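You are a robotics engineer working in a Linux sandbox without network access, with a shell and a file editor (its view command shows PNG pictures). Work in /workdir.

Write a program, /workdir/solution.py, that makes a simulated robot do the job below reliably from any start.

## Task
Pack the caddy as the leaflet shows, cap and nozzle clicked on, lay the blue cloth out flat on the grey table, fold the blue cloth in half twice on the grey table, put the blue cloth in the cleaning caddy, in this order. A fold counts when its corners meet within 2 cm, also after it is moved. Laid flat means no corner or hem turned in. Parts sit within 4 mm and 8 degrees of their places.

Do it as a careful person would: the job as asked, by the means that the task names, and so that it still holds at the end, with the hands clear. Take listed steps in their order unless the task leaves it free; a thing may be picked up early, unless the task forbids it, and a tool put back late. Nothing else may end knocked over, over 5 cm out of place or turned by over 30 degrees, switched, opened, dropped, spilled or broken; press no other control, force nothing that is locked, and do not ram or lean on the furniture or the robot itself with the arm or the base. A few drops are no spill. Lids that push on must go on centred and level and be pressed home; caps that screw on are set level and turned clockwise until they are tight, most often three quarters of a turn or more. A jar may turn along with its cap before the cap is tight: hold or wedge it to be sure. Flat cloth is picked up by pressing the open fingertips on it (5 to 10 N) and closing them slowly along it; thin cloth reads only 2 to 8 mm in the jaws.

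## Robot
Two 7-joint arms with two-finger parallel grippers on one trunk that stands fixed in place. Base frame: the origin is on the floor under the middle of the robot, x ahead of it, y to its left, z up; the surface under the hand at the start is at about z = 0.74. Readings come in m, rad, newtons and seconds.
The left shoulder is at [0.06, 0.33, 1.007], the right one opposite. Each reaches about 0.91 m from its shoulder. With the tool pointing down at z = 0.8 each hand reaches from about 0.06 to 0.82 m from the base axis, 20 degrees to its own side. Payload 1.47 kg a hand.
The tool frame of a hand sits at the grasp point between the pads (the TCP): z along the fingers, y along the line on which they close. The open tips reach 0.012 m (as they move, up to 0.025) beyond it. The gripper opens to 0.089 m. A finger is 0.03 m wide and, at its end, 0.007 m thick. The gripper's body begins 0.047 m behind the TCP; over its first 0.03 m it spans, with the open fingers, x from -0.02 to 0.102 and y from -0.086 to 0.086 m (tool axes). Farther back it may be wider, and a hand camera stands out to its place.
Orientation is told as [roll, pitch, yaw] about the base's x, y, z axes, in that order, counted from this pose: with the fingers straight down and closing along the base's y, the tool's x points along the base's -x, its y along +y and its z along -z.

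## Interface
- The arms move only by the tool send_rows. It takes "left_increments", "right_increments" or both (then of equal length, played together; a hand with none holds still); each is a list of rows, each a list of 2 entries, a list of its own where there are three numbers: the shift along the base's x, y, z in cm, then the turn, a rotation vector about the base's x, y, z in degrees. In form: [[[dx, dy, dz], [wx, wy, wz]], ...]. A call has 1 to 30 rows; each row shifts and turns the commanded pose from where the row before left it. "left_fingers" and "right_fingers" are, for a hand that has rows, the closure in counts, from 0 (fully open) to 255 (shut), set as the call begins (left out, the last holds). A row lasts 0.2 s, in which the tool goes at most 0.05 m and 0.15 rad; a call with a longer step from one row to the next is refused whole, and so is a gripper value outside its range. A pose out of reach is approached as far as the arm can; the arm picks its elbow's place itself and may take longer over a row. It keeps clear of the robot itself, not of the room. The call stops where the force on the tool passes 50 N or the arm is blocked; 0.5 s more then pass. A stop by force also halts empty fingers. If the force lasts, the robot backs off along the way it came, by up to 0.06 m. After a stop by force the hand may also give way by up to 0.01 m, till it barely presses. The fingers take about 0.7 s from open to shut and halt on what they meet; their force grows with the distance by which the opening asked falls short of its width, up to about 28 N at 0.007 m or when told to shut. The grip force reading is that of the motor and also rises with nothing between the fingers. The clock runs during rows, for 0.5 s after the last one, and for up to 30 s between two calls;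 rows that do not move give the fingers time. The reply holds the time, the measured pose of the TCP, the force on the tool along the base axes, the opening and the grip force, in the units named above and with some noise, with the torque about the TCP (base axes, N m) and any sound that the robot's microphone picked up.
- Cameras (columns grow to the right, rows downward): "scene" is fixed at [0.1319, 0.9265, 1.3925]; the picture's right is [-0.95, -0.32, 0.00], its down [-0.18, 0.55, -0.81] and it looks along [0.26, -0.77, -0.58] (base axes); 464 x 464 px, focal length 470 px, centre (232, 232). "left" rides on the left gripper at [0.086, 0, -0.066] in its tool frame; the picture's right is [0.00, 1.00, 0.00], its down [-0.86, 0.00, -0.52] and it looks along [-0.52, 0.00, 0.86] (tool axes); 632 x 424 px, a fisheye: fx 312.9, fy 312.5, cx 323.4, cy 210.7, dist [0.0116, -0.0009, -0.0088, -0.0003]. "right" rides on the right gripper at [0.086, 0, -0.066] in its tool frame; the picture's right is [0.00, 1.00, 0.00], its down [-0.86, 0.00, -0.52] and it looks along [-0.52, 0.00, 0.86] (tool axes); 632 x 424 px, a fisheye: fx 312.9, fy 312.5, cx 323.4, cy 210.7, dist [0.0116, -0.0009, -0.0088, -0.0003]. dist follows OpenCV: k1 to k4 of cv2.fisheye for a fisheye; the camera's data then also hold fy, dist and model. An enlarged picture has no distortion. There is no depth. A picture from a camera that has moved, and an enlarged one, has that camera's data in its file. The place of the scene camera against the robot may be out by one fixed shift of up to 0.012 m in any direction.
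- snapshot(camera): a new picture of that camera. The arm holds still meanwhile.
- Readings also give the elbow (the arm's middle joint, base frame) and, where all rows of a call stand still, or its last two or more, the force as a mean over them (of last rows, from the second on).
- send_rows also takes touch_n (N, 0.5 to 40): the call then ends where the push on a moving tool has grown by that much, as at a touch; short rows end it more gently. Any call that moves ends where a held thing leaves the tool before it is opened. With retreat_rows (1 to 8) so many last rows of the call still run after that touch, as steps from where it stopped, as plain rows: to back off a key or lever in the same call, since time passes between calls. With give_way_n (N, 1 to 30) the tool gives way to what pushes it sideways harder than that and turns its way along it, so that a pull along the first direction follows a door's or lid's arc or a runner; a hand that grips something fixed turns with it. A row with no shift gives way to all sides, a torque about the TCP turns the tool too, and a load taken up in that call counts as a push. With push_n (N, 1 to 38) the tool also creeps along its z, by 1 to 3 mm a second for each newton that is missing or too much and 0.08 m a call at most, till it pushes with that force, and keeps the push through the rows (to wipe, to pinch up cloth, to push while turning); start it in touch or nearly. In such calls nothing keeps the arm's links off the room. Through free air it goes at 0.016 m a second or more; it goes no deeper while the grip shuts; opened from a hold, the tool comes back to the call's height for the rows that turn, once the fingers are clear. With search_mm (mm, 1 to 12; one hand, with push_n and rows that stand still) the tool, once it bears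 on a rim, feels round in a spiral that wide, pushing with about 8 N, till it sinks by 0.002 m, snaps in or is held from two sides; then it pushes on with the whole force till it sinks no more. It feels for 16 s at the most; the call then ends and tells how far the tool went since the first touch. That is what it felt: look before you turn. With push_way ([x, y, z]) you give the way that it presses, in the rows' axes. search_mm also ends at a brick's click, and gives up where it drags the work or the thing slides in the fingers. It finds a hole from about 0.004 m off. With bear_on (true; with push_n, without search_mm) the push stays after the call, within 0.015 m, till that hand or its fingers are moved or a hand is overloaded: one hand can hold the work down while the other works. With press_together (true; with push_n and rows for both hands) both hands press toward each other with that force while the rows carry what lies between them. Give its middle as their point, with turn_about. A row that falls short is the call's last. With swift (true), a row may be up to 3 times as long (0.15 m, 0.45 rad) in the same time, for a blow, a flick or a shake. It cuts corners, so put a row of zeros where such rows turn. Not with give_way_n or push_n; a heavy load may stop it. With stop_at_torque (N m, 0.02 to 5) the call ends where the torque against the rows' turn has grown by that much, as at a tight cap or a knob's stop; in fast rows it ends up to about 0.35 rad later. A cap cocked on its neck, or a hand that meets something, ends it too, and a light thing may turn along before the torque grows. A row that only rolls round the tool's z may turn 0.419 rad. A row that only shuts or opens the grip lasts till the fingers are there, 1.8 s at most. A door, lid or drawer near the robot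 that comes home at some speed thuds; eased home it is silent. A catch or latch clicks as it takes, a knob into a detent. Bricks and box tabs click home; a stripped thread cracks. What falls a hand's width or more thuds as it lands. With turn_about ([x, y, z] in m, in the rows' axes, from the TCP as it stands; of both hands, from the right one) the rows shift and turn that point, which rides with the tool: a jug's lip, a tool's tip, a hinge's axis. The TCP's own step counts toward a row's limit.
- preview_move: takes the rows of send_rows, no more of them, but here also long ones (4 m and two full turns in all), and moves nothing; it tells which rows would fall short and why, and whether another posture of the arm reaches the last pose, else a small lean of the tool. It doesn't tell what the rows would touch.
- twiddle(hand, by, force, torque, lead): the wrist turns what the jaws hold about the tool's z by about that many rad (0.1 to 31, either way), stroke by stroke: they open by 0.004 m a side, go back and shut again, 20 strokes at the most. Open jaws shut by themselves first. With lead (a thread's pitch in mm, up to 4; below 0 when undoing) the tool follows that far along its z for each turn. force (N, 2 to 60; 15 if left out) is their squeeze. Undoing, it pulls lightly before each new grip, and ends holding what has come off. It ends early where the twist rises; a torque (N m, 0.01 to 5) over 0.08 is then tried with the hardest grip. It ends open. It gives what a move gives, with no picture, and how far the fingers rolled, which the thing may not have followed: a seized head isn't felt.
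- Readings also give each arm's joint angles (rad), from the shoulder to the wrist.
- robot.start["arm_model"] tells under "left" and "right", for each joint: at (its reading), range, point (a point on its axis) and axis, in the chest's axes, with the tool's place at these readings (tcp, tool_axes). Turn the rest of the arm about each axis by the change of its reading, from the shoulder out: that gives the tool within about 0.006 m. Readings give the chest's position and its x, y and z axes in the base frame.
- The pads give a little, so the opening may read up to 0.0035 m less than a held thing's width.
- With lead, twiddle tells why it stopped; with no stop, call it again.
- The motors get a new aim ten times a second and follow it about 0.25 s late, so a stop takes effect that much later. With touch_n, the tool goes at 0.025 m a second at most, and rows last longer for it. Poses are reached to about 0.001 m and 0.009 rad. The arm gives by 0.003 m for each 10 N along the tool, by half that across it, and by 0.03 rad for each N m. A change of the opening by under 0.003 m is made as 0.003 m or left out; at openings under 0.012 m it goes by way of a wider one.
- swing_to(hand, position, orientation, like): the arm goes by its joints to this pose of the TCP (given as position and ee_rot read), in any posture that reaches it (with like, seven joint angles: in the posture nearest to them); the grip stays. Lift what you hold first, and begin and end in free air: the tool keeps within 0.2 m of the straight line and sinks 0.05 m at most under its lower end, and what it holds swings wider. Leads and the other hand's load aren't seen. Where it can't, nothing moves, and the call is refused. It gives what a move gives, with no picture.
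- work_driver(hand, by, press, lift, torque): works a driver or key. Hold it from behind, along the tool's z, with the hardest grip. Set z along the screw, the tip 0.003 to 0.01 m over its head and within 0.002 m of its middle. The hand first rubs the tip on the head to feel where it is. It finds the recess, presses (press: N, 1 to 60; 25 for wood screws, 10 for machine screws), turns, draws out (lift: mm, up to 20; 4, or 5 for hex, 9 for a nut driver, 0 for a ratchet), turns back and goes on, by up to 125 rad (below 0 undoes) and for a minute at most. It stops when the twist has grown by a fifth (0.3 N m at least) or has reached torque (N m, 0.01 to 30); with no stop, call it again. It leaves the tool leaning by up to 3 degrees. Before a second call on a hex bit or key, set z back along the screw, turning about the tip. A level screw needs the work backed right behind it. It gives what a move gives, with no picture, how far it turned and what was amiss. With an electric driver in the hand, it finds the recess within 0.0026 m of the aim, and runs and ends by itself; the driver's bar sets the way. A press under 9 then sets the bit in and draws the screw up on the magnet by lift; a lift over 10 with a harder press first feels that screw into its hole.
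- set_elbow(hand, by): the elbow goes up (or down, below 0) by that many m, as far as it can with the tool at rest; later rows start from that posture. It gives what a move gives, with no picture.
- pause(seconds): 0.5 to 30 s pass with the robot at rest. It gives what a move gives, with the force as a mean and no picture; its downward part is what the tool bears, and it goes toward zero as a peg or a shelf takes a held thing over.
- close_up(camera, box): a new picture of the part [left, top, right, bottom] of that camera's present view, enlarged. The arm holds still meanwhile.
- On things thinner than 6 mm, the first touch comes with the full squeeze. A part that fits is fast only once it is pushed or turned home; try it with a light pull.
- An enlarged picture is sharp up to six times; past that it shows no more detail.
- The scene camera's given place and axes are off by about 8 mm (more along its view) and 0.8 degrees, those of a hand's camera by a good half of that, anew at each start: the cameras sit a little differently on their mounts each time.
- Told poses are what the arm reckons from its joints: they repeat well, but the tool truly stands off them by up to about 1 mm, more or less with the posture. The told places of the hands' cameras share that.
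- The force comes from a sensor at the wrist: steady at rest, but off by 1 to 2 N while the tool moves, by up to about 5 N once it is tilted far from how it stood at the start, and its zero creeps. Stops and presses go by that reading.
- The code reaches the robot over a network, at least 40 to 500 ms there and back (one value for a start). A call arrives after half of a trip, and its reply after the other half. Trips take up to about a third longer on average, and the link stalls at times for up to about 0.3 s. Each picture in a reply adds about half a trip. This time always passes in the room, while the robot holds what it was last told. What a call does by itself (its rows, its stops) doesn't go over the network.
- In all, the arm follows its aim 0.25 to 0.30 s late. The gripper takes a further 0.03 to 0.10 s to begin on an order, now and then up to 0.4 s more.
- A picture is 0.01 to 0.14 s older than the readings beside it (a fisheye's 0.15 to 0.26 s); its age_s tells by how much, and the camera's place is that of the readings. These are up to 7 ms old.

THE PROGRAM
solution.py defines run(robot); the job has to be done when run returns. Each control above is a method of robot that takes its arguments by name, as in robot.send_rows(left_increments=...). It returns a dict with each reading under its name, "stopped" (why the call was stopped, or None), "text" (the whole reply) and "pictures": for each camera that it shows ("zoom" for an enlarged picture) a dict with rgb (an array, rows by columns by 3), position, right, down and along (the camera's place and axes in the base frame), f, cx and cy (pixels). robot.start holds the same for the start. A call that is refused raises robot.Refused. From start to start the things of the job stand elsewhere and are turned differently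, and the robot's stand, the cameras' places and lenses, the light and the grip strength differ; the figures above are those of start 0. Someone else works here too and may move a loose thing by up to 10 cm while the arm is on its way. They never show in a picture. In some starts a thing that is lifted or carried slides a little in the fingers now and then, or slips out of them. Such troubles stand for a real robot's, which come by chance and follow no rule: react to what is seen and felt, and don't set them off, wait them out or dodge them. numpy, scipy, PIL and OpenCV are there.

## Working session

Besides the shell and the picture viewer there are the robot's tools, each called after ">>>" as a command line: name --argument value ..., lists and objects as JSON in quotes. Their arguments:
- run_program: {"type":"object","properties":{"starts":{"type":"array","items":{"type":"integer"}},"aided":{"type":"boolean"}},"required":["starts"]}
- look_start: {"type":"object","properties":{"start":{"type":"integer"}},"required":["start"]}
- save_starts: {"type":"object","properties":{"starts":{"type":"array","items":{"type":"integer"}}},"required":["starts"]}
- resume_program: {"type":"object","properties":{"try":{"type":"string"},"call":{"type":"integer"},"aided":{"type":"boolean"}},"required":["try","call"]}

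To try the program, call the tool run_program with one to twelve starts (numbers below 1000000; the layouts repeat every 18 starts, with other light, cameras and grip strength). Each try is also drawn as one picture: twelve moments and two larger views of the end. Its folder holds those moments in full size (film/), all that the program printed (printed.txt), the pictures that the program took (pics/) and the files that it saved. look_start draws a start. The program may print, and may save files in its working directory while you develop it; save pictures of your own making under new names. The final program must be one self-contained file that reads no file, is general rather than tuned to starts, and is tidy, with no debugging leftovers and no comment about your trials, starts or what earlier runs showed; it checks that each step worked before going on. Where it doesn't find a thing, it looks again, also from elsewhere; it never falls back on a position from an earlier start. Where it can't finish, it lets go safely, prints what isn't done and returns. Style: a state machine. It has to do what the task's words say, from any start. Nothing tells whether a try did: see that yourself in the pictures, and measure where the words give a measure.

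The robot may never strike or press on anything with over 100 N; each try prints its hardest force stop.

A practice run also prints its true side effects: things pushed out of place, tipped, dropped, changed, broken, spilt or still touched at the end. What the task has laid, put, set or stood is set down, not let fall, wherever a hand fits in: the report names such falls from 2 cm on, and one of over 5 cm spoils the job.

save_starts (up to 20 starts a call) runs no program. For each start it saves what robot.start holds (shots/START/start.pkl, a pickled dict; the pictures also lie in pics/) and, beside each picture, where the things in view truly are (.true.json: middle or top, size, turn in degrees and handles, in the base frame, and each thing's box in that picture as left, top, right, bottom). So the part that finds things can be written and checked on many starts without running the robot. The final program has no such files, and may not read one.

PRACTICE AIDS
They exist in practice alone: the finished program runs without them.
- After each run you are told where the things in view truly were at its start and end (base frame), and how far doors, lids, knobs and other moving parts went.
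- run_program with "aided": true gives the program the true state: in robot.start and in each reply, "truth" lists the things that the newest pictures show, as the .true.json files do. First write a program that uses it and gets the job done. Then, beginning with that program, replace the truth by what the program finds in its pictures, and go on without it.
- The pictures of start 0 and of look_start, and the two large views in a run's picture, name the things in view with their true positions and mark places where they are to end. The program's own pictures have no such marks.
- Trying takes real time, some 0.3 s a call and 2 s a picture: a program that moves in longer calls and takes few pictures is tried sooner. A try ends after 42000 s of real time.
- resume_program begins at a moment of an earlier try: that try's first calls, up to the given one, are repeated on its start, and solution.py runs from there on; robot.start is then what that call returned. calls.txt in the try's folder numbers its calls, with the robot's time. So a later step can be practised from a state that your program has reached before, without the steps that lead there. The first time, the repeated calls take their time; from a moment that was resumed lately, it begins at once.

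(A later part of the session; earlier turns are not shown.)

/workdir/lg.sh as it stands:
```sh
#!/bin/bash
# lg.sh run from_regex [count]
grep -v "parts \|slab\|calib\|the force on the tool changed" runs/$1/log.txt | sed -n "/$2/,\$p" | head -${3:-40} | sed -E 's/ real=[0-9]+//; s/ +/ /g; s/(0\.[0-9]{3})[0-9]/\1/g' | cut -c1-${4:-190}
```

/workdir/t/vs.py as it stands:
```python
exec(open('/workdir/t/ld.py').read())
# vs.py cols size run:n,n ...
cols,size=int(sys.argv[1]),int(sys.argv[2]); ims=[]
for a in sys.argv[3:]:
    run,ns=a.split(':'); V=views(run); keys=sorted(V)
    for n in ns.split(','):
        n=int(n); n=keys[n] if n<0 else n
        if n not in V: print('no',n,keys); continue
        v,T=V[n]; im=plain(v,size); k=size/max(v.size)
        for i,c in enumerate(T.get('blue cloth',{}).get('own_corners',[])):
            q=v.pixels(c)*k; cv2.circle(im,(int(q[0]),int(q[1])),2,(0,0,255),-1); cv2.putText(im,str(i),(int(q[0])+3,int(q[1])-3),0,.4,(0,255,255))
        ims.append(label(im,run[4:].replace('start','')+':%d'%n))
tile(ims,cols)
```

View /workdir/runs/030_start5/film/10_359s.png

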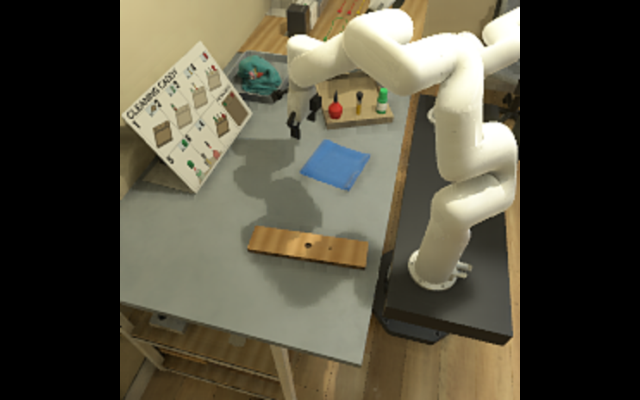

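```bash
cd /workdir && cat t/ld.py | head -50; python t/vs.py 4 400 030_start0:121 030_start1:158 030_start2:167 030_start3:129 030_start4:148 030_start6:145 030_start11:146 030_start12:143
```

```text
import sys,glob,json,pickle,os,time
for _f in sorted(glob.glob('/workdir/src/[a-f]_*.py')):
    if 'old' not in _f: exec(compile(open(_f).read(),_f,'exec'))
np.set_printoptions(precision=4,suppress=True,linewidth=200)
def shots(run):
    calls=[]; last=None
    for c in pickle.load(open(f'/workdir/runs/{run}/calls.pkl','rb')):
        if 'left_position' in c[3]: last=c[3]
        if c[1] in('snapshot','close_up'): calls.append((c[0],c[1],c[2],{**(last or {}),**c[3]}))
    files=[f for f in sorted(glob.glob(f'/workdir/runs/{run}/pics/*.png'),key=lambda f:int(os.path.basename(f).split('_')[0])) if not os.path.basename(f).startswith('000_')]
    out=[]
    for c,f in zip(calls,files):
        d=json.load(open(f[:-4]+'.json')); d['rgb']=cv2.imread(f)[:,:,::-1].copy(); h=c[2]['camera']; r=c[3]
        pose=None if h=='scene' else (np.array(r[h+'_position']),Rotation.from_euler('xyz',r[h+'_ee_rot']).as_matrix()@TOOL_DOWN)
        out.append(dict(pic=d,hand=h,pose=pose,file=f,reading=r,n=c[0],args=c[2]))
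    return out
def sample(img,px):
    px=np.asarray(px,np.float32); sh=px.shape[:-1]; p=px.reshape(-1,sh[-1],2)
    return cv2.remap(img,p[...,0],p[...,1],cv2.INTER_LINEAR,borderMode=cv2.BORDER_REPLICATE).reshape(sh+img.shape[2:])
CAM=np.array([.0864,0,-.066])
def corrected(s,m):
    v=View(s['pic']); R=s['pose'][1]; v.origin=v.origin+R@m[:3]; v.axes=v.axes@turn(R@m[3:6]).T
    if len(m)>6: v.focal=v.focal*(1+m[6])
    return v

def calibrated(run,cache={}):
    S=shots(run); out={}
    for h in HANDS:
        own=[s for s in S if s['hand']==h]; grey=table_grey(View(own[0]['pic']))
        m0=rough_mount(View(own[0]['pic'],own[0]['pose'],grey=grey)); m,met=fine_mount([s['pic'] for s in own[3:5]],own[3]['pose'],m0,grey); out[h]=(m0,m,met,grey)
        for s in own: s['view']=View(s['pic'],s['pose'],m,grey)
    return S,out
NAMES=['screen spray','air blower','spray cap','blower nozzle','keyboard brush']
def partviews(S):
    out={n:[] for n in NAMES}; k=-1
    for s in S[10:]:
        if s['hand']=='right': k+=1
        else: out[NAMES[k]].append(s)
    return out
def load20(st):
    f=f'/workdir/t/c{st}.pkl'; S=shots(f'020_start{st}')
    if not os.path.exists(f): pickle.dump(calibrated(f'020_start{st}')[1],open(f,'wb'))
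    o=pickle.load(open(f,'rb'))
    for s in S: s['view']=View(s['pic'],s['pose'],o[s['hand']][1],o[s['hand']][3])
    return S,pickle.load(open(f'/workdir/runs/020_start{st}/T.pkl','rb'))
PN=dict(zip(NAMES,(SPRAY,BLOWER,CAP,NOZZLE,BRUSH)))
def overlay(v,p,size=500,margin=25):
    im=np.uint8(np.clip(v.rgb*140,0,255))[:,:,::-1].copy(); P,N=p.outline(v); off,fall=edge_offsets(v,p.part.edge_image(v,p.cover(v)),P,N,.0015)
    px=v.pixels(P); a=v.pixels(p.rings()).reshape(-1,2); lo,hi=a.min(0)-margin,a.max(0)+margin; w=(hi-lo).max(); lo=(lo+hi)/2-w/2; k=size/w
    im=cv2.warpAffine(im,np.float32([[k,0,-lo[0]*k],[0,k,-lo[1]*k]]),(size,size))
```

View /workdir/v/a.png

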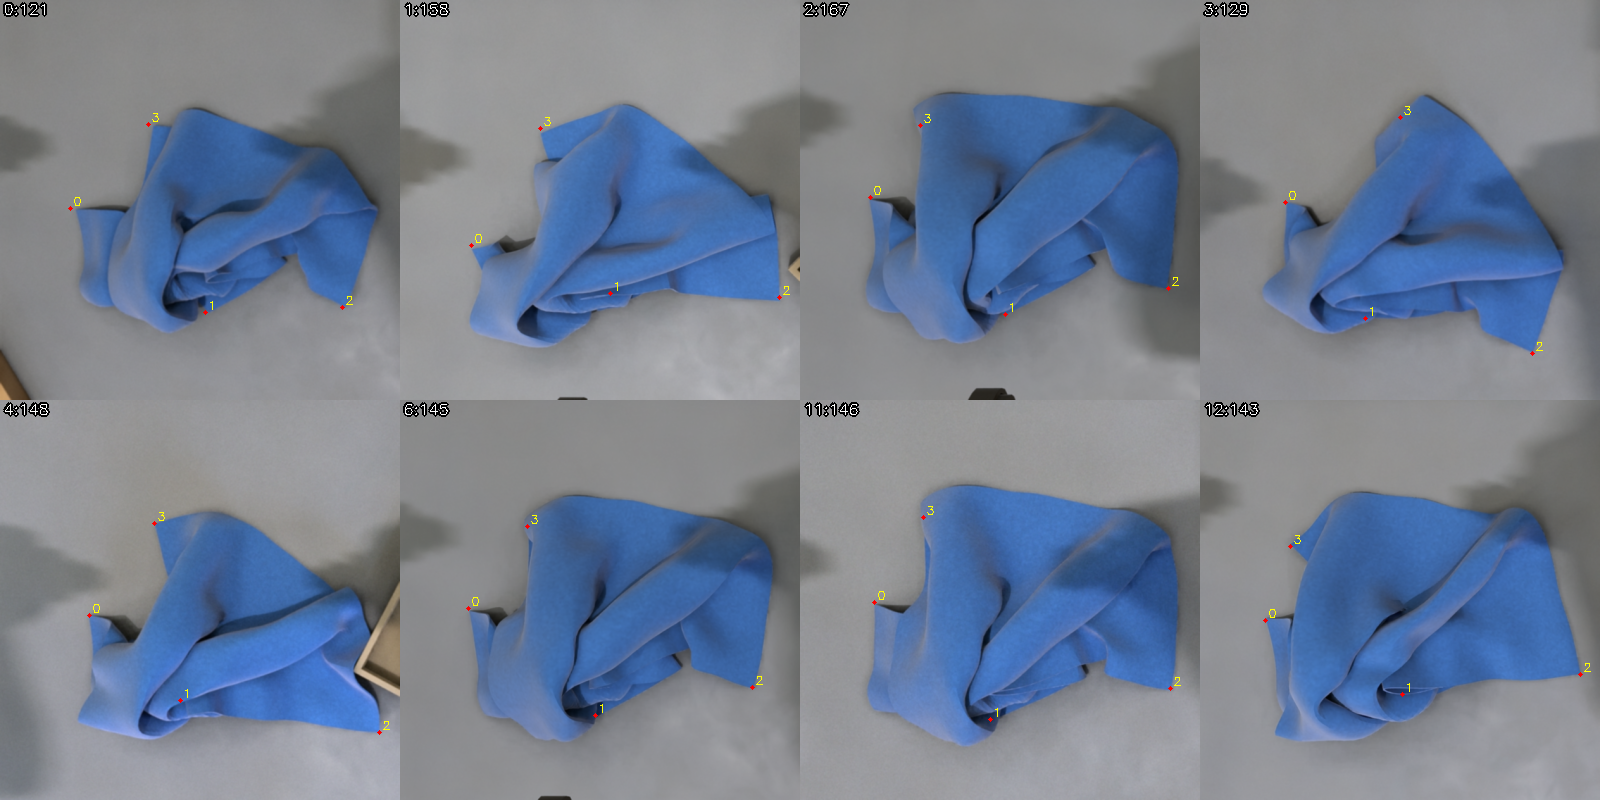

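```bash
cd /workdir && python t/vs.py 4 400 030_start0:158,169,170,174 030_start6:191,202,203,207 
```

```text
(no output)
```

View /workdir/v/a.png

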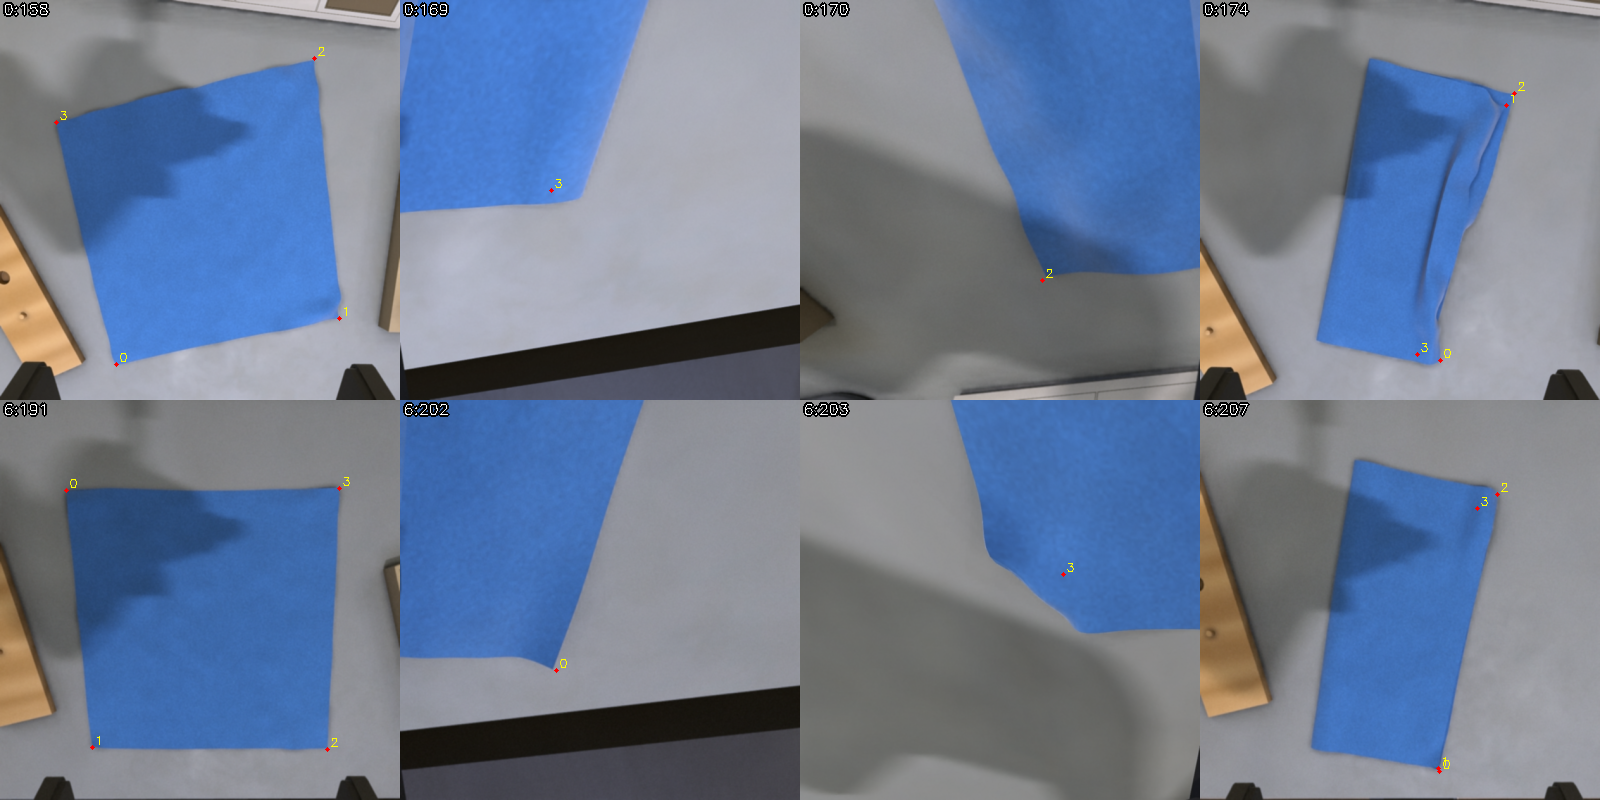

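```bash
cd /workdir && ./lg.sh 030_start2 "FIND_PART nozzle" 75 170 | grep -v "^ plan"; echo; ./lg.sh 030_start13 "FIND_PART cap" 80 170 | grep -v "^ plan" | sed -n '1,70p'
```

```text
#94 t=217.4 FIND_PART nozzle | r [ 0.487 -0.581 0.848] gap 88.8
#96 t=221.2 REACH_FOR_PART nozzle | r [ 0.488 -0.582 0.848] gap 88.8
 see nozzle s0.84 [0.334 0.322 0.763] t100.0 ERR[ 0.4 -0.9 -0.1] T101
#99 t=235.1 REACH_FOR_PART nozzle | l [0.342 0.340 0.888] gap 88.3
 change_posture left [0.352 0.374 1.0198] [-0.559 -0.063 -0.052 2.114 0.534 1.897 -2.552]
 see nozzle s0.94 [0.334 0.321 0.763] t100.0 ERR[ 0.1 -1.2 -0.1] T101
#103 t=244.0 GRASP_PART nozzle | l [0.351 0.374 0.823] gap 88.3
#106 t=250.4 CARRY_PART nozzle | l [0.334 0.323 0.785] gap 14.7
 #107 send_rows TEXT left hand out of reach, approached as far as the arm can: row 17 (row 17: the arm is stretched; short by 0.032 m and 0.105 rad)
 NOT ARRIVED left [ 2.4 317. -56.4] q [ 0.845 1.236 0.518 0.433 -0.061 1.941 -2.801] want [nan nan nan nan nan nan nan]
 #108 send_rows TEXT left hand out of reach, approached as far as the arm can: row 1 (row 1: the arm is stretched; short by 0.009 m and 0.0 rad)
 change_posture left [ 0.329 -0.212 0.896] [ 0.848 1.22 0.515 0.414 -0.051 1.97 -2.793]
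#110 t=266.0 AIM_PART nozzle | l [ 0.366 -0.381 0.927] gap 14.5
 held nominal nozzle s1.00 [ 0.361 -0.402 0.929] t0.5 ERR[ 0.1 -0.1 -0.3] T1 | fit nozzle s0.25 [ 0.361 -0.402 0.931 ] t0.5 ERR[ 0.1 -0.2 1. ] T1 d_tool [-1. 0. -0.9] dan
#111 t=266.0 SEAT_PART nozzle | l [ 0.366 -0.381 0.927] gap 14.5
 down 9.5 F [0.5 0.4 0.8]
 press 37 {} z 0.851 F [-2.5 3. 23.7] gap 14.5 False [0.348, -0.458, 0.854]
 press 2 {} z 0.851 F [-0.4 -1.8 11.2] gap 14.5 False [0.349, -0.456, 0.854]
 #116 send_rows STOP stopped in row 6 (left hand): the arm was blocked; the commanded pose is now the measured one
 press 37 {} z 0.850 F [0. 1.2 2.8] gap 14.5 False [0.349, -0.459, 0.854]
#118 t=278.1 CHECK_SEAT nozzle | l [ 0.369 -0.386 0.903 ] gap 34.7
#120 t=279.4 REACH_FOR_PART nozzle | l [ 0.369 -0.386 0.903] gap 88.3
 see None
#125 t=294.8 FIND_PART nozzle | l [0.250 0.639 1.0188] gap 88.3
#127 t=301.9 REACH_FOR_PART nozzle | l [0.250 0.639 1.0188] gap 88.3
 see None
#130 t=308.0 FIND_PART nozzle | l [0.250 0.639 1.0188] gap 88.3
#132 t=313.1 REACH_FOR_PART nozzle | l [0.250 0.639 1.0188] gap 88.3
 see None
#136 t=323.6 FIND_PART nozzle | l [0.751 0.399 0.832] gap 88.3
#146 t=345.9 REACH_FOR_PART nozzle | l [0.300 0.47 1.0592] gap 88.3
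 see None
#151 t=367.8 FIND_PART nozzle | l [0.275 0.696 0.807] gap 88.3
#162 t=392.9 REACH_FOR_PART nozzle | l [0.3 0.000 1.0596] gap 88.3
GIVEUP dev limit {'reach the spray': 1, 'pick up the spray': 1, 'carry the spray': 1, 'seat the spray': 1, 'find the brush': 1, 'reach the brush': 1, 'pick up the brush':
#162 t=393 AFTER_PACKING gaps 88.3 88.8 apart 643 open 0.24 top 72 C [[472, 76, 1], [383, -19, 1], [402, -145, 1], [524, 34, 1]]
#162 t=393 FIND_CORNERS gaps 88.3 88.8 apart 643 open 0.24 top 72 C [[472, 76, 1], [383, -19, 1], [402, -145, 1], [524, 34, 1]]
 flat [460 45] room 35
 single True ('right', 'C2[0 1] s0.49', 'end', array([528, 32]), 'to', array([ 528, -268, 885]))
#167 t=404 TAKE_CORNERS gaps 88.3 88.8 apart 300 open 0.24 top 72 C [[472, 76, 1], [383, -19, 1], [402, -145, 1], [524, 34, 1]]
 corner right C2[2 1] s0.21 #169
 holds [('r', 2.3, 0.766)]
#172 t=417 UNROLL_HEM gaps 88.3 2.3 apart 372 open 0.24 top 70 C [[471, 75, 1], [383, -19, 1], [408, -129, 1], [527, 41, 1]]
 holds [('r', 2.3, 0.882)]
#174 t=424 FIND_HEM_END gaps 88.3 2.3 apart 408 open 0.28 top 133 C [[515, 13, 1], [434, -80, 1], [527, -286, 117], [610, -64, 5]]
 hemend take_corners [('r', '-- s0.49'), ('l', 'C0[0 3] s0.71')] #175
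#175 t=424 TAKE_CORNERS gaps 88.3 2.3 apart 408 open 0.28 top 133 C [[515, 13, 1], [434, -80, 1], [527, -286, 117], [610, -64, 5]]
 corner left C0[ 0 -1] s-0.43 #177
 holds [('l', 2.3, 0.768)]
#180 t=434 HANG_CLOTH gaps 2.3 2.3 apart 286 open 0.27 top 134 C [[500, 6, 1], [442, -76, 1], [526, -286, 117], [613, -66, 5]]
#182 t=440 DRAW_OUT gaps 2.3 2.3 apart 350 open 0.25 top 376 C [[208, 209, 353], [253, 23, 101], [248, -170, 355], [310, 44, 134]]
#184 t=446 CHECK_FLAT gaps 50.4 50.4 apart 345 open 0.43 top 48 C [[596, 257, 1], [351, 35, 2], [606, -142, 1], [553, 88, 4]]
 quad len [ 88 256 249 379] dents [ 5 119 5 28] tips [ 43 57 123 33] ['--', '--', '--', 'C2[-15 14]'] #189
#189 t=454 FIND_CORNERS gaps 88.8 88.3 apart 427 open 0.43 top 48 C [[596, 257, 1], [351, 35, 2], [606, -142, 1], [553, 88, 4]]
 flat [460 45] room 35
 pair -0.24 way -1 C0[3 0] s-0.15 / C1[-1 1] s0.67 hem 345
 single True ('right', 'C2[13 -2] s0.30', 'end', array([555, 128]), 'to', array([ 644, -159, 885]))
#194 t=458 TAKE_CORNERS gaps 88.8 88.3 apart 299 open 0.43 top 48 C [[596, 257, 1], [351, 35, 2], [606, -142, 1], [553, 88, 4]]
 corner right C2[10 -8] s0.38 #196
 holds [('r', 2.8, 0.766)]
#199 t=472 UNROLL_HEM gaps 88.8 2.8 apart 456 open 0.43 top 44 C [[596, 257, 1], [357, 24, 2], [605, -138, 16], [557, 89, 4]]
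 holds [('r', 2.3, 0.880)]
#201 t=478 FIND_HEM_END gaps 88.8 2.3 apart 418 open 0.37 top 145 C [[562, 236, 1], [479, -73, 2], [647, -172, 131], [635, 52, 2]]
 hemend unroll_hem [('r', '-- s0.30')] #202
#202 t=478 UNROLL_HEM gaps 88.8 2.3 apart 418 open 0.37 top 145 C [[562, 236, 1], [479, -73, 2], [647, -172, 131], [635, 52, 2]]
 holds [('r', 2.3, 0.884)]
#203 t=481 FIND_HEM_END gaps 88.8 2.3 apart 463 open 0.37 top 150 C [[587, 183, 1], [490, -123, 2], [663, -217, 135], [655, -3, 2]]

#76 t=190.8 FIND_PART cap | l [ 0.333 -0.287 0.863 ] gap 88.4
#78 t=197.6 REACH_FOR_PART cap | l [0.380 0.330 1.0593] gap 88.4
 see cap s1.00 [0.455 0.305 0.773 ] t0.0 ERR[ 0.2 -0.8 -0. ] T0
#82 t=212.1 GRASP_PART cap | r [0.408 0.294 0.848] gap 88.7
#85 t=218.0 CARRY_PART cap | r [0.445 0.303 0.794] gap 27.9
#86 t=224.3 AIM_PART cap | r [ 0.379 -0.431 0.960] gap 27.9
 held nominal cap s1.00 [ 0.382 -0.441 0.939] t0.3 ERR[ 0.4 -0.2 0.2] T0 | fit cap s0.78 [ 0.382 -0.441 0.939] t0.3 ERR[ 0.6 -0.6 0.1] T0 d_tool [ 0.2 -0.1 0.3] dang 0.0
 seat True caddy s0.91 base spray s1.00 [ 0.391 -0.477 0.797] t0.5 ERR[ 0.6 0.1 -0.2] T0
#87 t=224.3 SEAT_PART cap | r [ 0.379 -0.431 0.960] gap 27.9
 down 1.8 F [-1. 0.1 0.9]
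 #90 send_rows TEXT heard: snap
 press 37 {} z 0.853 F [-8.8 -1.1 28.8] gap 27.9 True [0.394, -0.478, 0.843]
 press 2 {} z 0.854 F [-0.2 0. 1.1] gap 27.9 True [0.392, -0.478, 0.843]
#93 t=236.0 CHECK_SEAT cap | r [ 0.379 -0.433 0.918] gap 47.9
#95 t=237.4 REACH_FOR_PART cap | r [ 0.379 -0.433 0.918 ] gap 88.7
 see None
#98 t=240.4 FIND_PART cap | r [ 0.392 -0.421 0.937] gap 88.7
 change_posture right [ 0.380 -0.400 1.0194] [-0.297 -0.967 0. 2.822 0.222 0.777 -0.417]
#104 t=252.4 REACH_FOR_PART cap | r [ 0.46 -0.580 1.0586] gap 88.7
 see cap s0.00 [ 0.383 -0.557 0.753] t90.0 ERR[ -7.2 -80.1 -89.2] T0
#107 t=261.1 REACH_FOR_PART cap | l [0.249 0.64 1.0199] gap 88.4
 see None
#110 t=266.2 FIND_PART cap | l [0.249 0.639 1.0199] gap 88.4
#116 t=282.1 REACH_FOR_PART cap | l [0.249 0.64 1.02 ] gap 88.4
 see None
#119 t=293.6 FIND_PART cap | l [0.249 0.639 1.0199] gap 88.4
#136 t=345.9 FIND_PART cap | l [0.48 0.5 1.0598] gap 88.4
#142 t=363.1 REACH_FOR_PART cap | l [0.480 0.5 1.0596] gap 88.4
GIVEUP dev limit {'reach the spray': 2, 'pick up the spray': 2, 'carry the spray': 2, 'move the spray on': 1, 'seat the spray': 1, 'find the brush': 2, 'reach the brush':
#142 t=363 AFTER_PACKING gaps 88.4 88.7 apart 651 open 0.23 top 77 C [[403, 55, 1], [338, -37, 1], [352, -171, 1], [481, 6, 1]]
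#142 t=363 FIND_CORNERS gaps 88.4 88.7 apart 651 open 0.23 top 77 C [[403, 55, 1], [338, -37, 1], [352, -171, 1], [481, 6, 1]]
 flat [460 35] room 28
 pair 1.08 way 1 C3[-1 0] s0.87 / C2[ 0 -1] s0.63 hem 311
 pair -0.03 way -1 C0[0 0] s0.43 / C2[ 0 -1] s0.63 hem 330
#147 t=373 TAKE_CORNERS gaps 88.4 88.7 apart 300 open 0.23 top 77 C [[403, 55, 1], [338, -37, 1], [352, -171, 1], [481, 6, 1]]
 corner left C3[0 1] s0.62 #149
 corner right C2[1 0] s0.33 #150
 holds [('l', 2.4, 0.766)]
 holds [('r', 2.4, 0.766)]
#153 t=389 HANG_CLOTH gaps 2.4 2.4 apart 174 open 0.23 top 72 C [[401, 59, 1], [338, -34, 1], [359, -157, 1], [472, -4, 0]]
#155 t=395 DRAW_OUT gaps 2.4 2.4 apart 323 open 0.07 top 369 C [[213, 188, 32], [239, -145, 34], [247, -166, 353], [221, 173, 344]]
#157 t=401 CHECK_FLAT gaps 50.3 50.3 apart 320 open 0.99 top 8 C [[262, 195, 1], [302, -149, 1], [652, -122, 1], [613, 226, 1]]
 quad len [352 346 351 355] dents [7 3 4 4] tips [7 2 7 3] ['C3[0 4]', 'C0[ 2 -4]', 'C1[-2 -4]', 'C2[-3 0]'] #160
#160 t=406 FIRST_FOLD gaps 88.7 88.4 apart 389 open 0.99 top 8 C [[262, 195, 1], [302, -149, 1], [652, -122, 1], [613, 226, 1]]
 strip [0.439 0.036 0.74 ] turn 81
 corner left C0[0 0] s0.48 #162
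 corner right C1[0 0] s0.43 #163
 holds [('l', 2.4, 0.766)]
 holds [('r', 2.4, 0.766)]
#169 t=431 CLOSE_FIRST_FOLD gaps 2.4 2.4 apart 308 open 0.56 top 96 C [[277, 95, 80], [616, 42, 81], [612, -74, 2], [268, -16, 20]]
 square C3[-5 -5] s-1.33 #170
 square C2[0 1] s0.80 #171
#173 t=435 CHECK_FIRST_FOLD gaps 50.3 50.0 apart 307 open 0.52 top 9 MISS 2 3 [-1 2 -1] [ 1 -3 -2]
 quad len [358 178 356 175] dents [3 1 1 2] tips [4 4 2 3] ['--', '--', 'C3[-1 -1]', 'C1[3 0]'] #176
#176 t=441 SECOND_FOLD gaps 88.4 88.7 apart 390 open 0.52 top 9 MISS 2 3 [-1 2 -1] [ 1 -3 -2]
 holds [('l', 7.5, 0.766), ('r', 6.5, 0.767)]
#183 t=457 CLOSE_SECOND_FOLD gaps 7.5 6.5 apart 124 open 0.46 top 22 MISS 2 6 [-1 2 -1] [-1 -2 -6]
 square C3[-2 0] s-0.15 #185
#188 t=466 CHECK_SECOND_FOLD gaps 29.6 29.9 apart 246 open 0.26 top 17 SPREAD xy 4 3d 12 [[0, -2, 2], [0, 2, 12], [2, 1, 12], [-1, 0, 0]] at [263 -27 741]
 quad len [177 178 178 180] dents [1 1 1 1] tips [2 3 2 1] ['--', '--', 'C3[-2 -1]', '--'] #191
#191 t=472 PUSH_TO_EDGE gaps 88.7 88.7 apart 411 open 0.26 top 17 SPREAD xy 4 3d 12 [[0, -2, 2], [0, 2, 12], [2, 1, 12], [-1, 0, 0]] at [263 -27 741]
#195 t=483 CHECK_SECOND_FOLD gaps 88.7 88.7 apart 446 open 0.26 top 18 SPREAD xy 5 3d 12 [[0, -3, 2], [0, 2, 12], [2, 1, 12], [-1, 0, 0]] at [185 -21 741]
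 quad len [175 179 177 180] dents [1 1 1 1] tips [1 3 3 1] ['--', '--', 'C3[-3 -2]', '--'] #198
#198 t=485 TAKE_FOLDED gaps 88.7 88.7 apart 450 open 0.26 top 18 SPREAD xy 5 3d 12 [[0, -3, 2], [0, 2, 12], [2, 1, 12], [-1, 0, 0]] at [185 -21 741]
 #204 send_rows TEXT right hand out of reach, approached as far as the arm can: row 1 (row 1: the arm would meet the robot's body; short by 0.004 m and 0.0 rad)
 holds [('r', 2.4, 0.766)]
#208 t=510 STOW_FOLDED gaps 88.7 2.4 apart 488 open 0.26 top 19 SPREAD xy 10 3d 20 [[4, -1, 1], [0, 1, 19], [1, -1, 19], [-6, 0, 0]] at [194 -21 740]
 stow way 73 own [ 1. -1.] cam -16 ease 0.30
 holds [('r', 2.4, 1.1506)]
#215 t=533 CHECK_STOWED gaps 88.7 35.7 apart 583 open 0.35 top 69 MISS 75 8 [-73 0 -19] [7 2 5]
```

```bash
cd /workdir && cat src/g_pack.py
```

```text
# ---------------------------------------------------------------- moving about

class GiveUp(Exception):
    """The job can't be finished; the message says why."""


def overhead(x, y, z=1.16, lean=31):
    """The pose that has the hand's camera over that point; at the usual lean it looks straight down."""
    R = tool_axes(0.0, np.radians(lean))
    return np.array([x, y, z]) - R @ [0.086, 0, -0.066], R


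def is_low(R):
    """Whether a hand turned like that sees what is before it at a grazing angle."""
    return R[2, 2] > -0.62 or R[2, 0] < -0.3


PARKED = {hand: (np.array([0.25, 0.64 * side, 1.02]), tool_axes(0.6 * side)) for hand, side in SIDE.items()}
LOOKOUTS = [(0.42, 0.33), (0.58, 0.2), (0.34, 0.0), (0.42, -0.4), (0.58, -0.15), (0.34, 0.47), (0.52, 0.5), (0.5, -0.58)]


class Worker:
    """What every stage of the job needs: safe travel, looking round, and a count of attempts."""

    def __init__(self, robot):
        self.body = Body(robot)
        self.cameras = Cameras(self.body)
        self.room = Room([arm.shoulder for arm in self.body.arms.values()])
        self.attempts = Counter()

    def attempt(self, what, limit):
        self.attempts[what] += 1
        if self.attempts[what] > limit:
            raise GiveUp(f"could not {what}")
        return self.attempts[what]

    def route(self, hand, p, R, obstacles, load=None, headroom=0.02):
        """Poses from here to there, raised wherever the hand or its load would pass too close over something."""
        way = [self.body.pose(hand)] + self.body.way_round(hand, p, R, 12)
        places, turns = (np.array(column) for column in zip(*way))
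        points = np.concatenate(hand_shape(0.03, max(self.body.gap(hand), 0.03) if load is not None else FULL_GAP))
        points = points if load is None else np.r_[points, load]
        lifts = np.maximum(headroom - obstacles.clearance(places, turns, points, 0.02), 0)
        lifts = np.max([np.roll(np.pad(lifts, 1), by) for by in (-1, 0, 1)], axis=0)[1:-1]
        return list(zip(places + lifts[:, None] * UP, turns)) + [(p, R)]

    def change_posture(self, hand, p, R):
        """Lifts the hand well clear and swings the arm into its usual posture on the way to a pose."""
        def aloft(p, R):
            places = np.linspace(at_height(p, 1.02), [0.42, 0.25 * SIDE[hand], 1.02], 6)
            arm = self.body.arms[hand]
            return places[np.minimum(arm.slack(arm.postures(places, np.array([R] * 6))), 0.25).argmax()], R

        here, turned = self.body.pose(hand)
        if here[2] < 1.0:
            self.body.follow(self.body.through({hand: [(at_height(here, max(here[2], 0.93)), None), aloft(here, turned)]}))
        self.body.swing(hand, *aloft(p, R))

    def path_to(self, hand, p, R, obstacles, load):
        path = self.body.rows_along(hand, self.route(hand, p, R, obstacles, load)) + [(p, R)] * 2
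        if self.body.keeps_posture(hand, path):
            return path
        self.change_posture(hand, p, R)
        return self.body.rows_along(hand, self.route(hand, p, R, obstacles, load)) + [(p, R)] * 2

    def travel(self, goals, load=None, but=(), gaps=None):
        """Takes hands to poses clear of everything known, and tells whether they got there."""
        goals = {hand: goal for hand, goal in goals.items() if not self.body.is_at(hand, *goal)}
        if goals:
            obstacles = Obstacles(self.room.heights(but))
            paths = {hand: self.path_to(hand, *goal, obstacles, load) for hand, goal in goals.items()}
            if self.body.follow(paths, gaps)["stopped"]:
                return False
        for hand, goal in goals.items():
            if not self.body.is_at(hand, *goal, 0.005) and self.body.is_at(hand, *goal, 0.03):
                self.body.move(hand, *goal)
        return all(self.body.is_at(hand, *goal, 0.005) for hand, goal in goals.items())

    def park(self, hand):
        if not self.body.is_at(hand, *PARKED[hand], 0.03):
            self.travel({hand: PARKED[hand]}, gaps={hand: FULL_GAP})

    def look_down_on(self, x, y):
        hand = "left" if y >= 0 else "right"
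        if SIDE[hand] * self.body.at(other(hand))[1] > -0.3 or abs(y) < 0.1:
            self.park(other(hand))
        self.travel({hand: overhead(x, y)}, gaps={hand: FULL_GAP})
        return self.cameras.look(hand)

    def see_slab(self, slab, view):
        """Finds the caddy or the board anew in a wide view; what is packed in the caddy moves with it."""
        rough = spot_slab(slab, view, self.room)
        laid = fit_slab(rough, view, self.room.hides(view))
        if rough.score > 0.45 and laid.score > 0.55:
            self.room.lay(laid)
        return rough.score > 0.45 and laid.score > 0.55

    def see_parts(self, view):
        """Notes where the loose parts are, and gives all their sightings."""
        found = [matches[0] for matches in sightings(set(PARTS) - self.room.packed, view, self.room)]
        for placed in sorted(found, key=lambda placed: merit(placed) - self.room.doubt(placed)):
            if merit(placed) - self.room.doubt(placed) > 0.3:
                self.room.parts[placed.part] = placed
        return found


# ---------------------------------------------------------------- packing the caddy

class Packer(Worker):
    """The states that take the five parts to their places, in the leaflet's order."""

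    def __init__(self, robot):
        super().__init__(robot)
        self.part = self.trip = self.held = None
        self.failed, self.false_leads, self.clicked = [], [], False

    def look_round(self):
        """Learns how the cameras sit and finds the caddy, the board, the parts and the cloth."""
        self.travel({hand: overhead(0.57, 0.22 * side) for hand, side in SIDE.items()}, gaps=dict.fromkeys(HANDS, FULL_GAP))
        far = {hand: self.cameras.calibrate(hand)[0] for hand in HANDS}
        self.travel({"left": overhead(*LOOKOUTS[0]), "right": overhead(*LOOKOUTS[3])})
        near = {hand: self.cameras.look(hand) for hand in HANDS}
        for slab, hand in ((CADDY, "right"), (BOARD, "left")):
            any(self.see_slab(slab, view) for view in (near[hand], far[hand], far[other(hand)]))
        for view in (*near.values(), *far.values()):
            self.room.see_cloth(view)
        self.see_parts(far["left"])
        self.see_parts(near["left"])
        return self.next_part if CADDY in self.room.slabs else self.find_caddy

    def find_caddy(self):
        x, y = LOOKOUTS[(2 + self.attempt("find the caddy", 6)) % len(LOOKOUTS)]
        return self.next_part if self.see_slab(CADDY, self.look_down_on(x, y)) else self.find_caddy

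    def next_part(self):
        part = next((part for part in PARTS if part not in self.room.packed), None)
        if part is not self.part:
            self.part, self.failed, self.false_leads = part, [], []
        if part is None:
            return self.after_packing
        return self.reach_for_part if part is SPRAY and part in self.room.parts else self.find_part

    def find_part(self):
        """Looks from above, first near where the part was last seen and then from elsewhere."""
        last = self.room.parts.get(self.part)
        near = np.array(LOOKOUTS[0]) if last is None else last.centre[:2]
        self.attempt(f"find the {self.part.name}", 8)

        def promise(placed):
            return merit(placed) - 0.2 * sum(np.linalg.norm((placed.centre - lead)[:2]) < 0.02 for lead in self.false_leads)

        for x, y in sorted(LOOKOUTS, key=lambda lookout: np.linalg.norm(lookout - near)):
            view = self.look_down_on(x, y)
            self.see_slab(BOARD if y > 0 else CADDY, view)
            self.room.see_cloth(view)
            leads = [placed for placed in self.see_parts(view) if placed.part is self.part and promise(placed) > 0.33]
            if leads:
                self.room.parts[self.part] = max(
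                    leads, key=lambda placed: promise(placed) - min(np.linalg.norm(placed.centre[:2] - near), 0.3))
                return self.reach_for_part
        self.false_leads = []
        return self.find_part

    def see_seated(self, view):
        """The part at its place in the caddy, if that is what the picture shows."""
        seat = seat_of(self.part, self.room)
        laid = fit_slab(self.room.slabs[CADDY], view, self.room.hides(view) | seat.cover(view))
        if laid.score > 0.55:
            self.room.lay(laid)
        seen = fit_outline(seat_of(self.part, self.room), view, np.eye(3) / 0.003, np.eye(3)[:2] / 0.02,
                           floor=CADDY_TOP + 0.003)
        return seen if seen.score > 0.4 and self.is_seated(seen) else None

    def see_part(self, hand, expected):
        """The exact place of the part, looked for where it should be and then in the whole view."""
        for points in (expected.rings(), None):
            view = self.cameras.look(hand, points, 0.025)
            if np.linalg.norm(expected.centre - seat_of(self.part, self.room).centre) < 0.045:
                seen = self.see_seated(view)
                if seen is not None:
                    return seen
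            rivals = {self.part, CAP} if self.part is SPRAY else {self.part}
            leads = [m for m in sightings(rivals, view, self.room, expected.centre) if m[0].part is self.part]
            leads = leads[:3] + [by_edges(expected, view)] * (points is not None)
            places = [(pin_down(matches, view, self.room), matches[0].score) for matches in leads if matches]
            best, _ = max(places, key=lambda pair: pair[0].score + 1.5 * pair[1], default=(None, 0))
            if best is not None and best.score > self.part.fair_fit:
                self.see_surroundings(view, best)
                return best if points is not None else replace(best, score=0.0)
        return None

    def see_surroundings(self, view, seen):
        """Sets right what a close view of a part shows of the board and of the other loose parts."""
        if BOARD in self.room.slabs:
            laid = fit_slab(self.room.slabs[BOARD], view, seen.cover(view))
            if laid.score > 0.5:
                self.room.lay(laid)
        for part in set(self.room.parts) - self.room.packed - {seen.part}:
            if ruled_out(self.room.parts[part], view, seen):
                del self.room.parts[part]

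    def plan(self):
        patience = 1 - min(self.attempts[f"move the {self.part.name} on"], 3) / 3
        return Planner(self.body, self.room, self.part, self.failed).plan(self.room.parts[self.part], patience)

    def reach_for_part(self):
        """Brings a hand before the part and has a close look; goes on when the plan still holds after it."""
        self.attempt(f"reach the {self.part.name}", 16)
        expected, trip = self.room.parts[self.part], self.plan()
        if trip is None:
            hand = "left" if expected.centre[1] > 0 else "right"
            goal = self.viewpoint(hand, expected.centre)
        else:
            hand, goal = trip.hand, (stand_off(trip.pick.p, trip.pick.R), trip.pick.R)
        self.park(other(hand))
        if not self.travel({hand: goal}, gaps={hand: FULL_GAP}) and trip is not None:
            self.failed.append((hand, trip.pick.p, trip.pick.R))
            return self.reach_for_part
        seen = self.see_part(hand, expected)
        if seen is None:
            self.false_leads.append(expected.centre)
            self.failed += [(hand, trip.pick.p, trip.pick.R)] if trip else []
            return self.find_part
        self.room.parts[self.part] = seen
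        if self.is_seated(seen):
            return self.note_packed
        self.trip = self.plan()
        if self.trip is None:
            return self.make_room if seen.score else self.reach_for_part
        pick = self.trip.pick
        ready = seen.score and self.trip.hand == hand and self.body.is_at(hand, stand_off(pick.p, pick.R), pick.R, 0.035)
        return self.grasp_part if ready else self.reach_for_part

    def viewpoint(self, hand, point):
        """An easy pose from which the hand's camera has that point near the middle of its picture."""
        arm = self.body.arms[hand]
        R = np.array([tool_axes(azimuth, lean) for azimuth in np.arange(12) * np.pi / 6 for lean in (0.15, 0.5)])
        p = at_height(point, max(point[2], TABLE + 0.03)) - 0.12 * R[..., 2]
        q = arm.postures(p, R)
        effort = np.nan_to_num(np.abs(q - self.body.joints(hand)).sum(1))
        best = np.argmax(np.minimum(arm.slack(q), 0.4) - 0.02 * effort)
        return p[best], R[best]

    def make_room(self):
        """Pushes the board a little away from a part that lies too close to it for a finger."""
        placed, board = self.room.parts[self.part], self.room.slabs.get(BOARD)
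        self.attempt(f"get at the {self.part.name}", 3)
        beside = board is not None and (np.abs(board.own(placed.centre)[:2]) < BOARD.outline[2, :2] + 0.05).all()
        if not beside or placed.centre[2] - placed.part.rise(placed.axis) > TABLE + 0.006:
            return self.find_part
        x, y, _ = board.own(placed.centre)
        obstacles, arm = Obstacles(self.room.heights()), self.body.arms["left"]
        ways = list(product((-1, 1), (0.025, 0.05), (0, np.pi)))
        along = np.array([y + way * (placed.part.length / 2 + apart) for way, apart, _ in ways])
        p = np.array([at_height(board.place([np.sign(x) * 0.056, own, 0]), TABLE + 0.032) for own in along])
        R = np.array([tool_axes(board.yaw + np.pi / 2 + flip) for _, _, flip in ways])
        clear = obstacles.clearance(p, R, np.concatenate(hand_shape(0, 0)), 0.0025) > 0
        merit = np.minimum(arm.slack(arm.postures(p, R)), 0.3) - np.abs(along - y) + clear - 5 * np.abs(along) ** 2
        p, R, push = p[merit.argmax()], R[merit.argmax()], -np.sign(x) * heading(board.yaw)
        self.park("right")
        self.travel({"left": (p + 0.035 * UP, R)}, gaps={"left": 0})
        if not self.body.move("left", p, R, step=0.005, touch_n=4)["stopped"]:
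            self.body.move("left", p + 0.026 * push, R, step=0.005, touch_n=15)
        self.body.follow(self.body.through({"left": [(p, R), (p + 0.06 * UP, R)]}))
        return self.find_part

    def is_seated(self, placed):
        seat = seat_of(placed.part, self.room)
        return np.linalg.norm(placed.centre - seat.centre) < 0.005 and angle(placed.axis, seat.axis) < 0.12

    def holds_part(self):
        width = self.trip.grip.width(self.part)
        return 0.7 * width < self.body.gap(self.trip.hand) < width + 0.003

    def grasp_part(self):
        hand, pick, placed = self.trip.hand, self.trip.pick, self.room.parts[self.part]
        self.attempt(f"pick up the {self.part.name}", 9)
        before = pick.p - 0.03 * pick.R[:, 2]
        self.body.follow(self.body.through({hand: [(stand_off(pick.p, pick.R), pick.R), (before, None)]}, 0.015),
                         {hand: pick.opening})
        self.body.move(hand, pick.p, pick.R, step=0.005, touch_n=4)
        if self.body.is_at(hand, pick.p, pick.R, 0.0025):
            self.body.still([hand], 1, {hand: 0})
            if self.holds_part():
                p, R = self.body.pose(hand)
                self.held = Placed(self.part, (placed.centre - p) @ R * [1, 0, 1], unit(placed.axis @ R * [1, 0, 1]))
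                return self.carry_part
        self.failed.append((hand, pick.p, pick.R))
        self.let_go(hand, pick.opening)
        return self.reach_for_part

    def let_go(self, hand, opening):
        p, R = self.body.pose(hand)
        self.body.still([hand], 1, {hand: opening})
        self.body.follow(self.body.through({hand: [(p - 0.03 * R[:, 2], R), (stand_off(p, R, 0.01), R)]}, 0.015))

    def in_hand(self):
        p, R = self.body.pose(self.trip.hand)
        return Placed(self.part, p + R @ self.held.centre, R @ self.held.axis)

    def pose_for(self, target, R):
        """The tool pose, turned as little as may be from R, that has the held part at the target."""
        axis = R @ self.held.axis
        R = turn(unit(np.cross(axis, target.axis)) * angle(axis, target.axis)) @ R
        return target.centre - R @ self.held.centre, R

    def carry_to(self, p, R):
        return self.travel({self.trip.hand: (p, R)}, self.held.rings(8).reshape(-1, 3), but=(self.part,))

    def carry_part(self):
        """Takes the part before its seat or over its stopover; a low hand first has a look at the seat from above."""
        trip, hand = self.trip, self.trip.hand
        self.attempt(f"carry the {self.part.name}", 14)
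        if trip.final and is_low(trip.place.R):
            R = tool_axes(azimuth_of(np.cross(UP, trip.place.R[:, 1])), 0.35)
            mouth = trip.target.at(ENTRY[self.part])
            arrived = self.carry_to(mouth - R @ [0.05, 0, 0.12], R)
            if arrived and self.holds_part() and not self.see_seat(self.cameras.look(hand, mouth, 0.075)):
                return self.find_seat
        target = seat_of(self.part, self.room) if trip.final else trip.target
        p, R = self.pose_for(target, trip.place.R)
        goal = stand_off(p, R, ENTRY[self.part] + 0.02) if trip.final else p + 0.03 * UP
        arrived = self.holds_part() and self.carry_to(goal, R)
        if not self.holds_part():
            return self.part_dropped
        if not arrived:
            self.failed.append((hand, trip.place.p, trip.place.R))
            return self.replan_carry
        return self.aim_part if trip.final else self.set_part_down

    def replan_carry(self):
        """Finds another end for the trip; a part that won't go in is put down, to be taken afresh."""
        to_seat = self.attempts[f"seat the {self.part.name}"] % 3 != 2 and self.base_is_packed()
        trip = Planner(self.body, self.room, self.part, self.failed).onward(self.trip, to_seat)
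        if trip is None:
            raise GiveUp(f"found nowhere to put the {self.part.name}")
        self.trip = trip
        return self.carry_part

    def base_is_packed(self):
        return self.part not in BASES or BASES[self.part][0] in self.room.packed

    def part_dropped(self):
        self.room.parts[self.part] = Placed(self.part, at_height(self.in_hand().centre, TABLE + self.part.radius), heading(0))
        self.false_leads, self.held = [], None
        return self.find_part

    def feel_down(self, hand, p, R):
        """Lowers the hand towards a pose till it meets something, and tells how far above the pose that was."""
        self.body.move(hand, p - 0.002 * UP, R, step=0.003, touch_n=3)
        return self.body.at(hand)[2] - p[2]

    def press(self, hand, force, rows, **options):
        """Bears down with that force, and notes the click of a part that goes home."""
        reply = self.body.still([hand], rows, push_n=force, push_way=[0, 0, -1], **options)
        self.clicked |= any(sound in reply["text"] for sound in ("snap", "click"))

    def set_part_down(self):
        hand, target = self.trip.hand, self.trip.target
        self.attempts[f"move the {self.part.name} on"] += 1
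        p, R = self.pose_for(target, self.trip.place.R)
        self.body.move(hand, p + 0.012 * UP, R, step=0.01)
        if self.feel_down(hand, p, R) < -0.0015:
            self.press(hand, 2, 2)
        self.release()
        return self.reach_for_part if self.base_is_packed() else self.next_part

    def release(self):
        self.room.parts[self.part], self.held = self.in_hand(), None
        self.let_go(self.trip.hand, self.trip.place.opening)

    def see_held(self, view):
        """Finds how the part sits in the fingers by now: it can only have slid and turned along the pads."""
        (p, R), expected = view.tool, self.in_hand()
        turns = np.array([R[:, 1] / 0.002, np.cross(expected.axis, R[:, 1]) / 0.015])
        seen = fit_outline(expected, view, R.T / [[0.0015], [0.0002], [0.0015]], turns)
        if seen.score > 0.45:
            self.held = Placed(self.part, (seen.centre - p) @ R, seen.axis @ R)
        return seen

    def see_seat(self, view):
        """Finds the caddy, or the bottle that takes the part, where it was expected."""
        hidden = self.room.hides(view) | self.in_hand().cover(view)
        laid = fit_slab(self.room.slabs[CADDY], view, hidden)
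        if laid.score > 0.55:
            self.room.lay(laid)
        if self.part not in BASES:
            return laid.score > 0.55
        base = fit_outline(self.room.parts[BASES[self.part][0]], view, UP[None] / 0.0005, np.eye(3)[:2] / 0.01,
                           floor=CADDY_TOP + 0.003, hidden=self.in_hand().cover(view))
        if base.score > 0.5:
            self.room.parts[base.part] = base
        return base.score > 0.5 or laid.score > 0.55 and shows_shoulder(base, view)

    def aim_part(self):
        """Looks at the part in the hand and at its seat, which may have been moved meanwhile."""
        hand, seat = self.trip.hand, seat_of(self.part, self.room)
        view = self.cameras.look(hand, np.concatenate([seat.rings(), self.in_hand().rings()]), 0.035)
        self.see_held(view)
        return self.seat_part if is_low(view.tool[1]) or self.see_seat(view) else self.find_seat

    def find_seat(self):
        """Looks for the caddy from high up; a bottle that has left it is no longer counted as packed."""
        hand = self.trip.hand
        self.attempt(f"see where the {self.part.name} goes", 6)
        self.carry_to(*overhead(*self.room.slabs[CADDY].centre[:2], 1.2))
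        view = self.cameras.look(hand)
        if self.see_slab(CADDY, view) and self.part in BASES and not shows_shoulder(self.room.parts[BASES[self.part][0]], view):
            self.room.packed.discard(BASES[self.part][0])
        return self.replan_carry if self.holds_part() else self.part_dropped

    def seat_part(self):
        """Feels the part into its place, searching round where it lands on the rim, and presses a push fit home."""
        hand, seat, entry = self.trip.hand, seat_of(self.part, self.room), ENTRY[self.part]
        tries, pushed_on = self.attempt(f"seat the {self.part.name}", 7), self.part in BASES
        p, R = self.pose_for(seat, self.trip.place.R)
        above = p + (entry + 0.004) * UP
        self.body.follow(self.body.through({hand: [(above + 0.008 * UP, R), (above, None), (above, None)]}, 0.02))
        if not self.holds_part():
            return self.part_dropped

        def on_rim():
            return not self.clicked and self.body.at(hand)[2] - p[2] > 0.7 * entry

        self.clicked = False
        met = self.feel_down(hand, p, R) > -0.0012 or not pushed_on
        if met and self.part is NOZZLE:
            self.push_home(hand)
        if met and on_rim():
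            self.press(hand, 36 if pushed_on else 8, 3, search_mm=5)
        if met and pushed_on:
            self.push_home(hand)
        elif met and self.body.at(hand)[2] - p[2] > 0.0015:
            self.press(hand, 5, 2)
        if not met or on_rim():
            self.body.move(hand, above + 0.015 * UP, R, step=0.01)
            self.failed += [(hand, self.trip.place.p, self.trip.place.R)] * (tries > 1)
            return self.find_seat
        self.release()
        return self.check_seat

    def push_home(self, hand):
        """Pushes hard unless the part has clicked already, and takes the load off again."""
        if not self.clicked:
            self.press(hand, 37, 6)
        if self.body.force(hand)[2] > 5:
            self.press(hand, 2, 2)

    def check_seat(self):
        hand, seat = self.trip.hand, seat_of(self.part, self.room)
        self.body.still([hand], 1, {hand: FULL_GAP})
        seen = self.see_seated(self.cameras.look(hand, seat.rings(), 0.04))
        if seen is None:
            return self.reach_for_part
        self.room.parts[self.part] = seen
        return self.note_packed

    def note_packed(self):
        if self.part in BASES and not self.clicked:
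            return self.press_home
        self.room.packed.add(self.part)
        self.clicked = False
        return self.next_part

    def press_home(self):
        """Presses on the top of a part that hasn't clicked yet with one of the shut fingers."""
        hand, placed, arm = "right", self.room.parts[self.part], self.body.arms["right"]
        self.attempt(f"click the {self.part.name} on", 3)
        R = np.array([tool_axes(azimuth) for azimuth in np.arange(12) * np.pi / 6])
        p = placed.at(self.part.length) + tip_length(0) * UP + 0.0035 * R[..., 1] * (self.part is NOZZLE)
        q = arm.postures(p, R)
        best = np.argmax(np.minimum(arm.slack(q), 0.4) - 0.03 * np.nan_to_num(np.abs(q - self.body.joints(hand)).sum(1)))
        p, R = p[best], R[best]
        self.park("left")
        self.body.move(hand, self.body.at(hand) + 0.02 * UP)
        if self.travel({hand: (p + 0.03 * UP, R)}, gaps={hand: 0}):
            self.body.move(hand, p + 0.008 * UP, R, step=0.01)
            if self.feel_down(hand, p - 0.003 * UP, R) > 0:
                self.press(hand, 38, 5)
                self.clicked = True
        self.body.move(hand, p + 0.04 * UP, R, step=0.02)
        self.trip = replace(self.trip, hand=hand)
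        return self.check_seat
```

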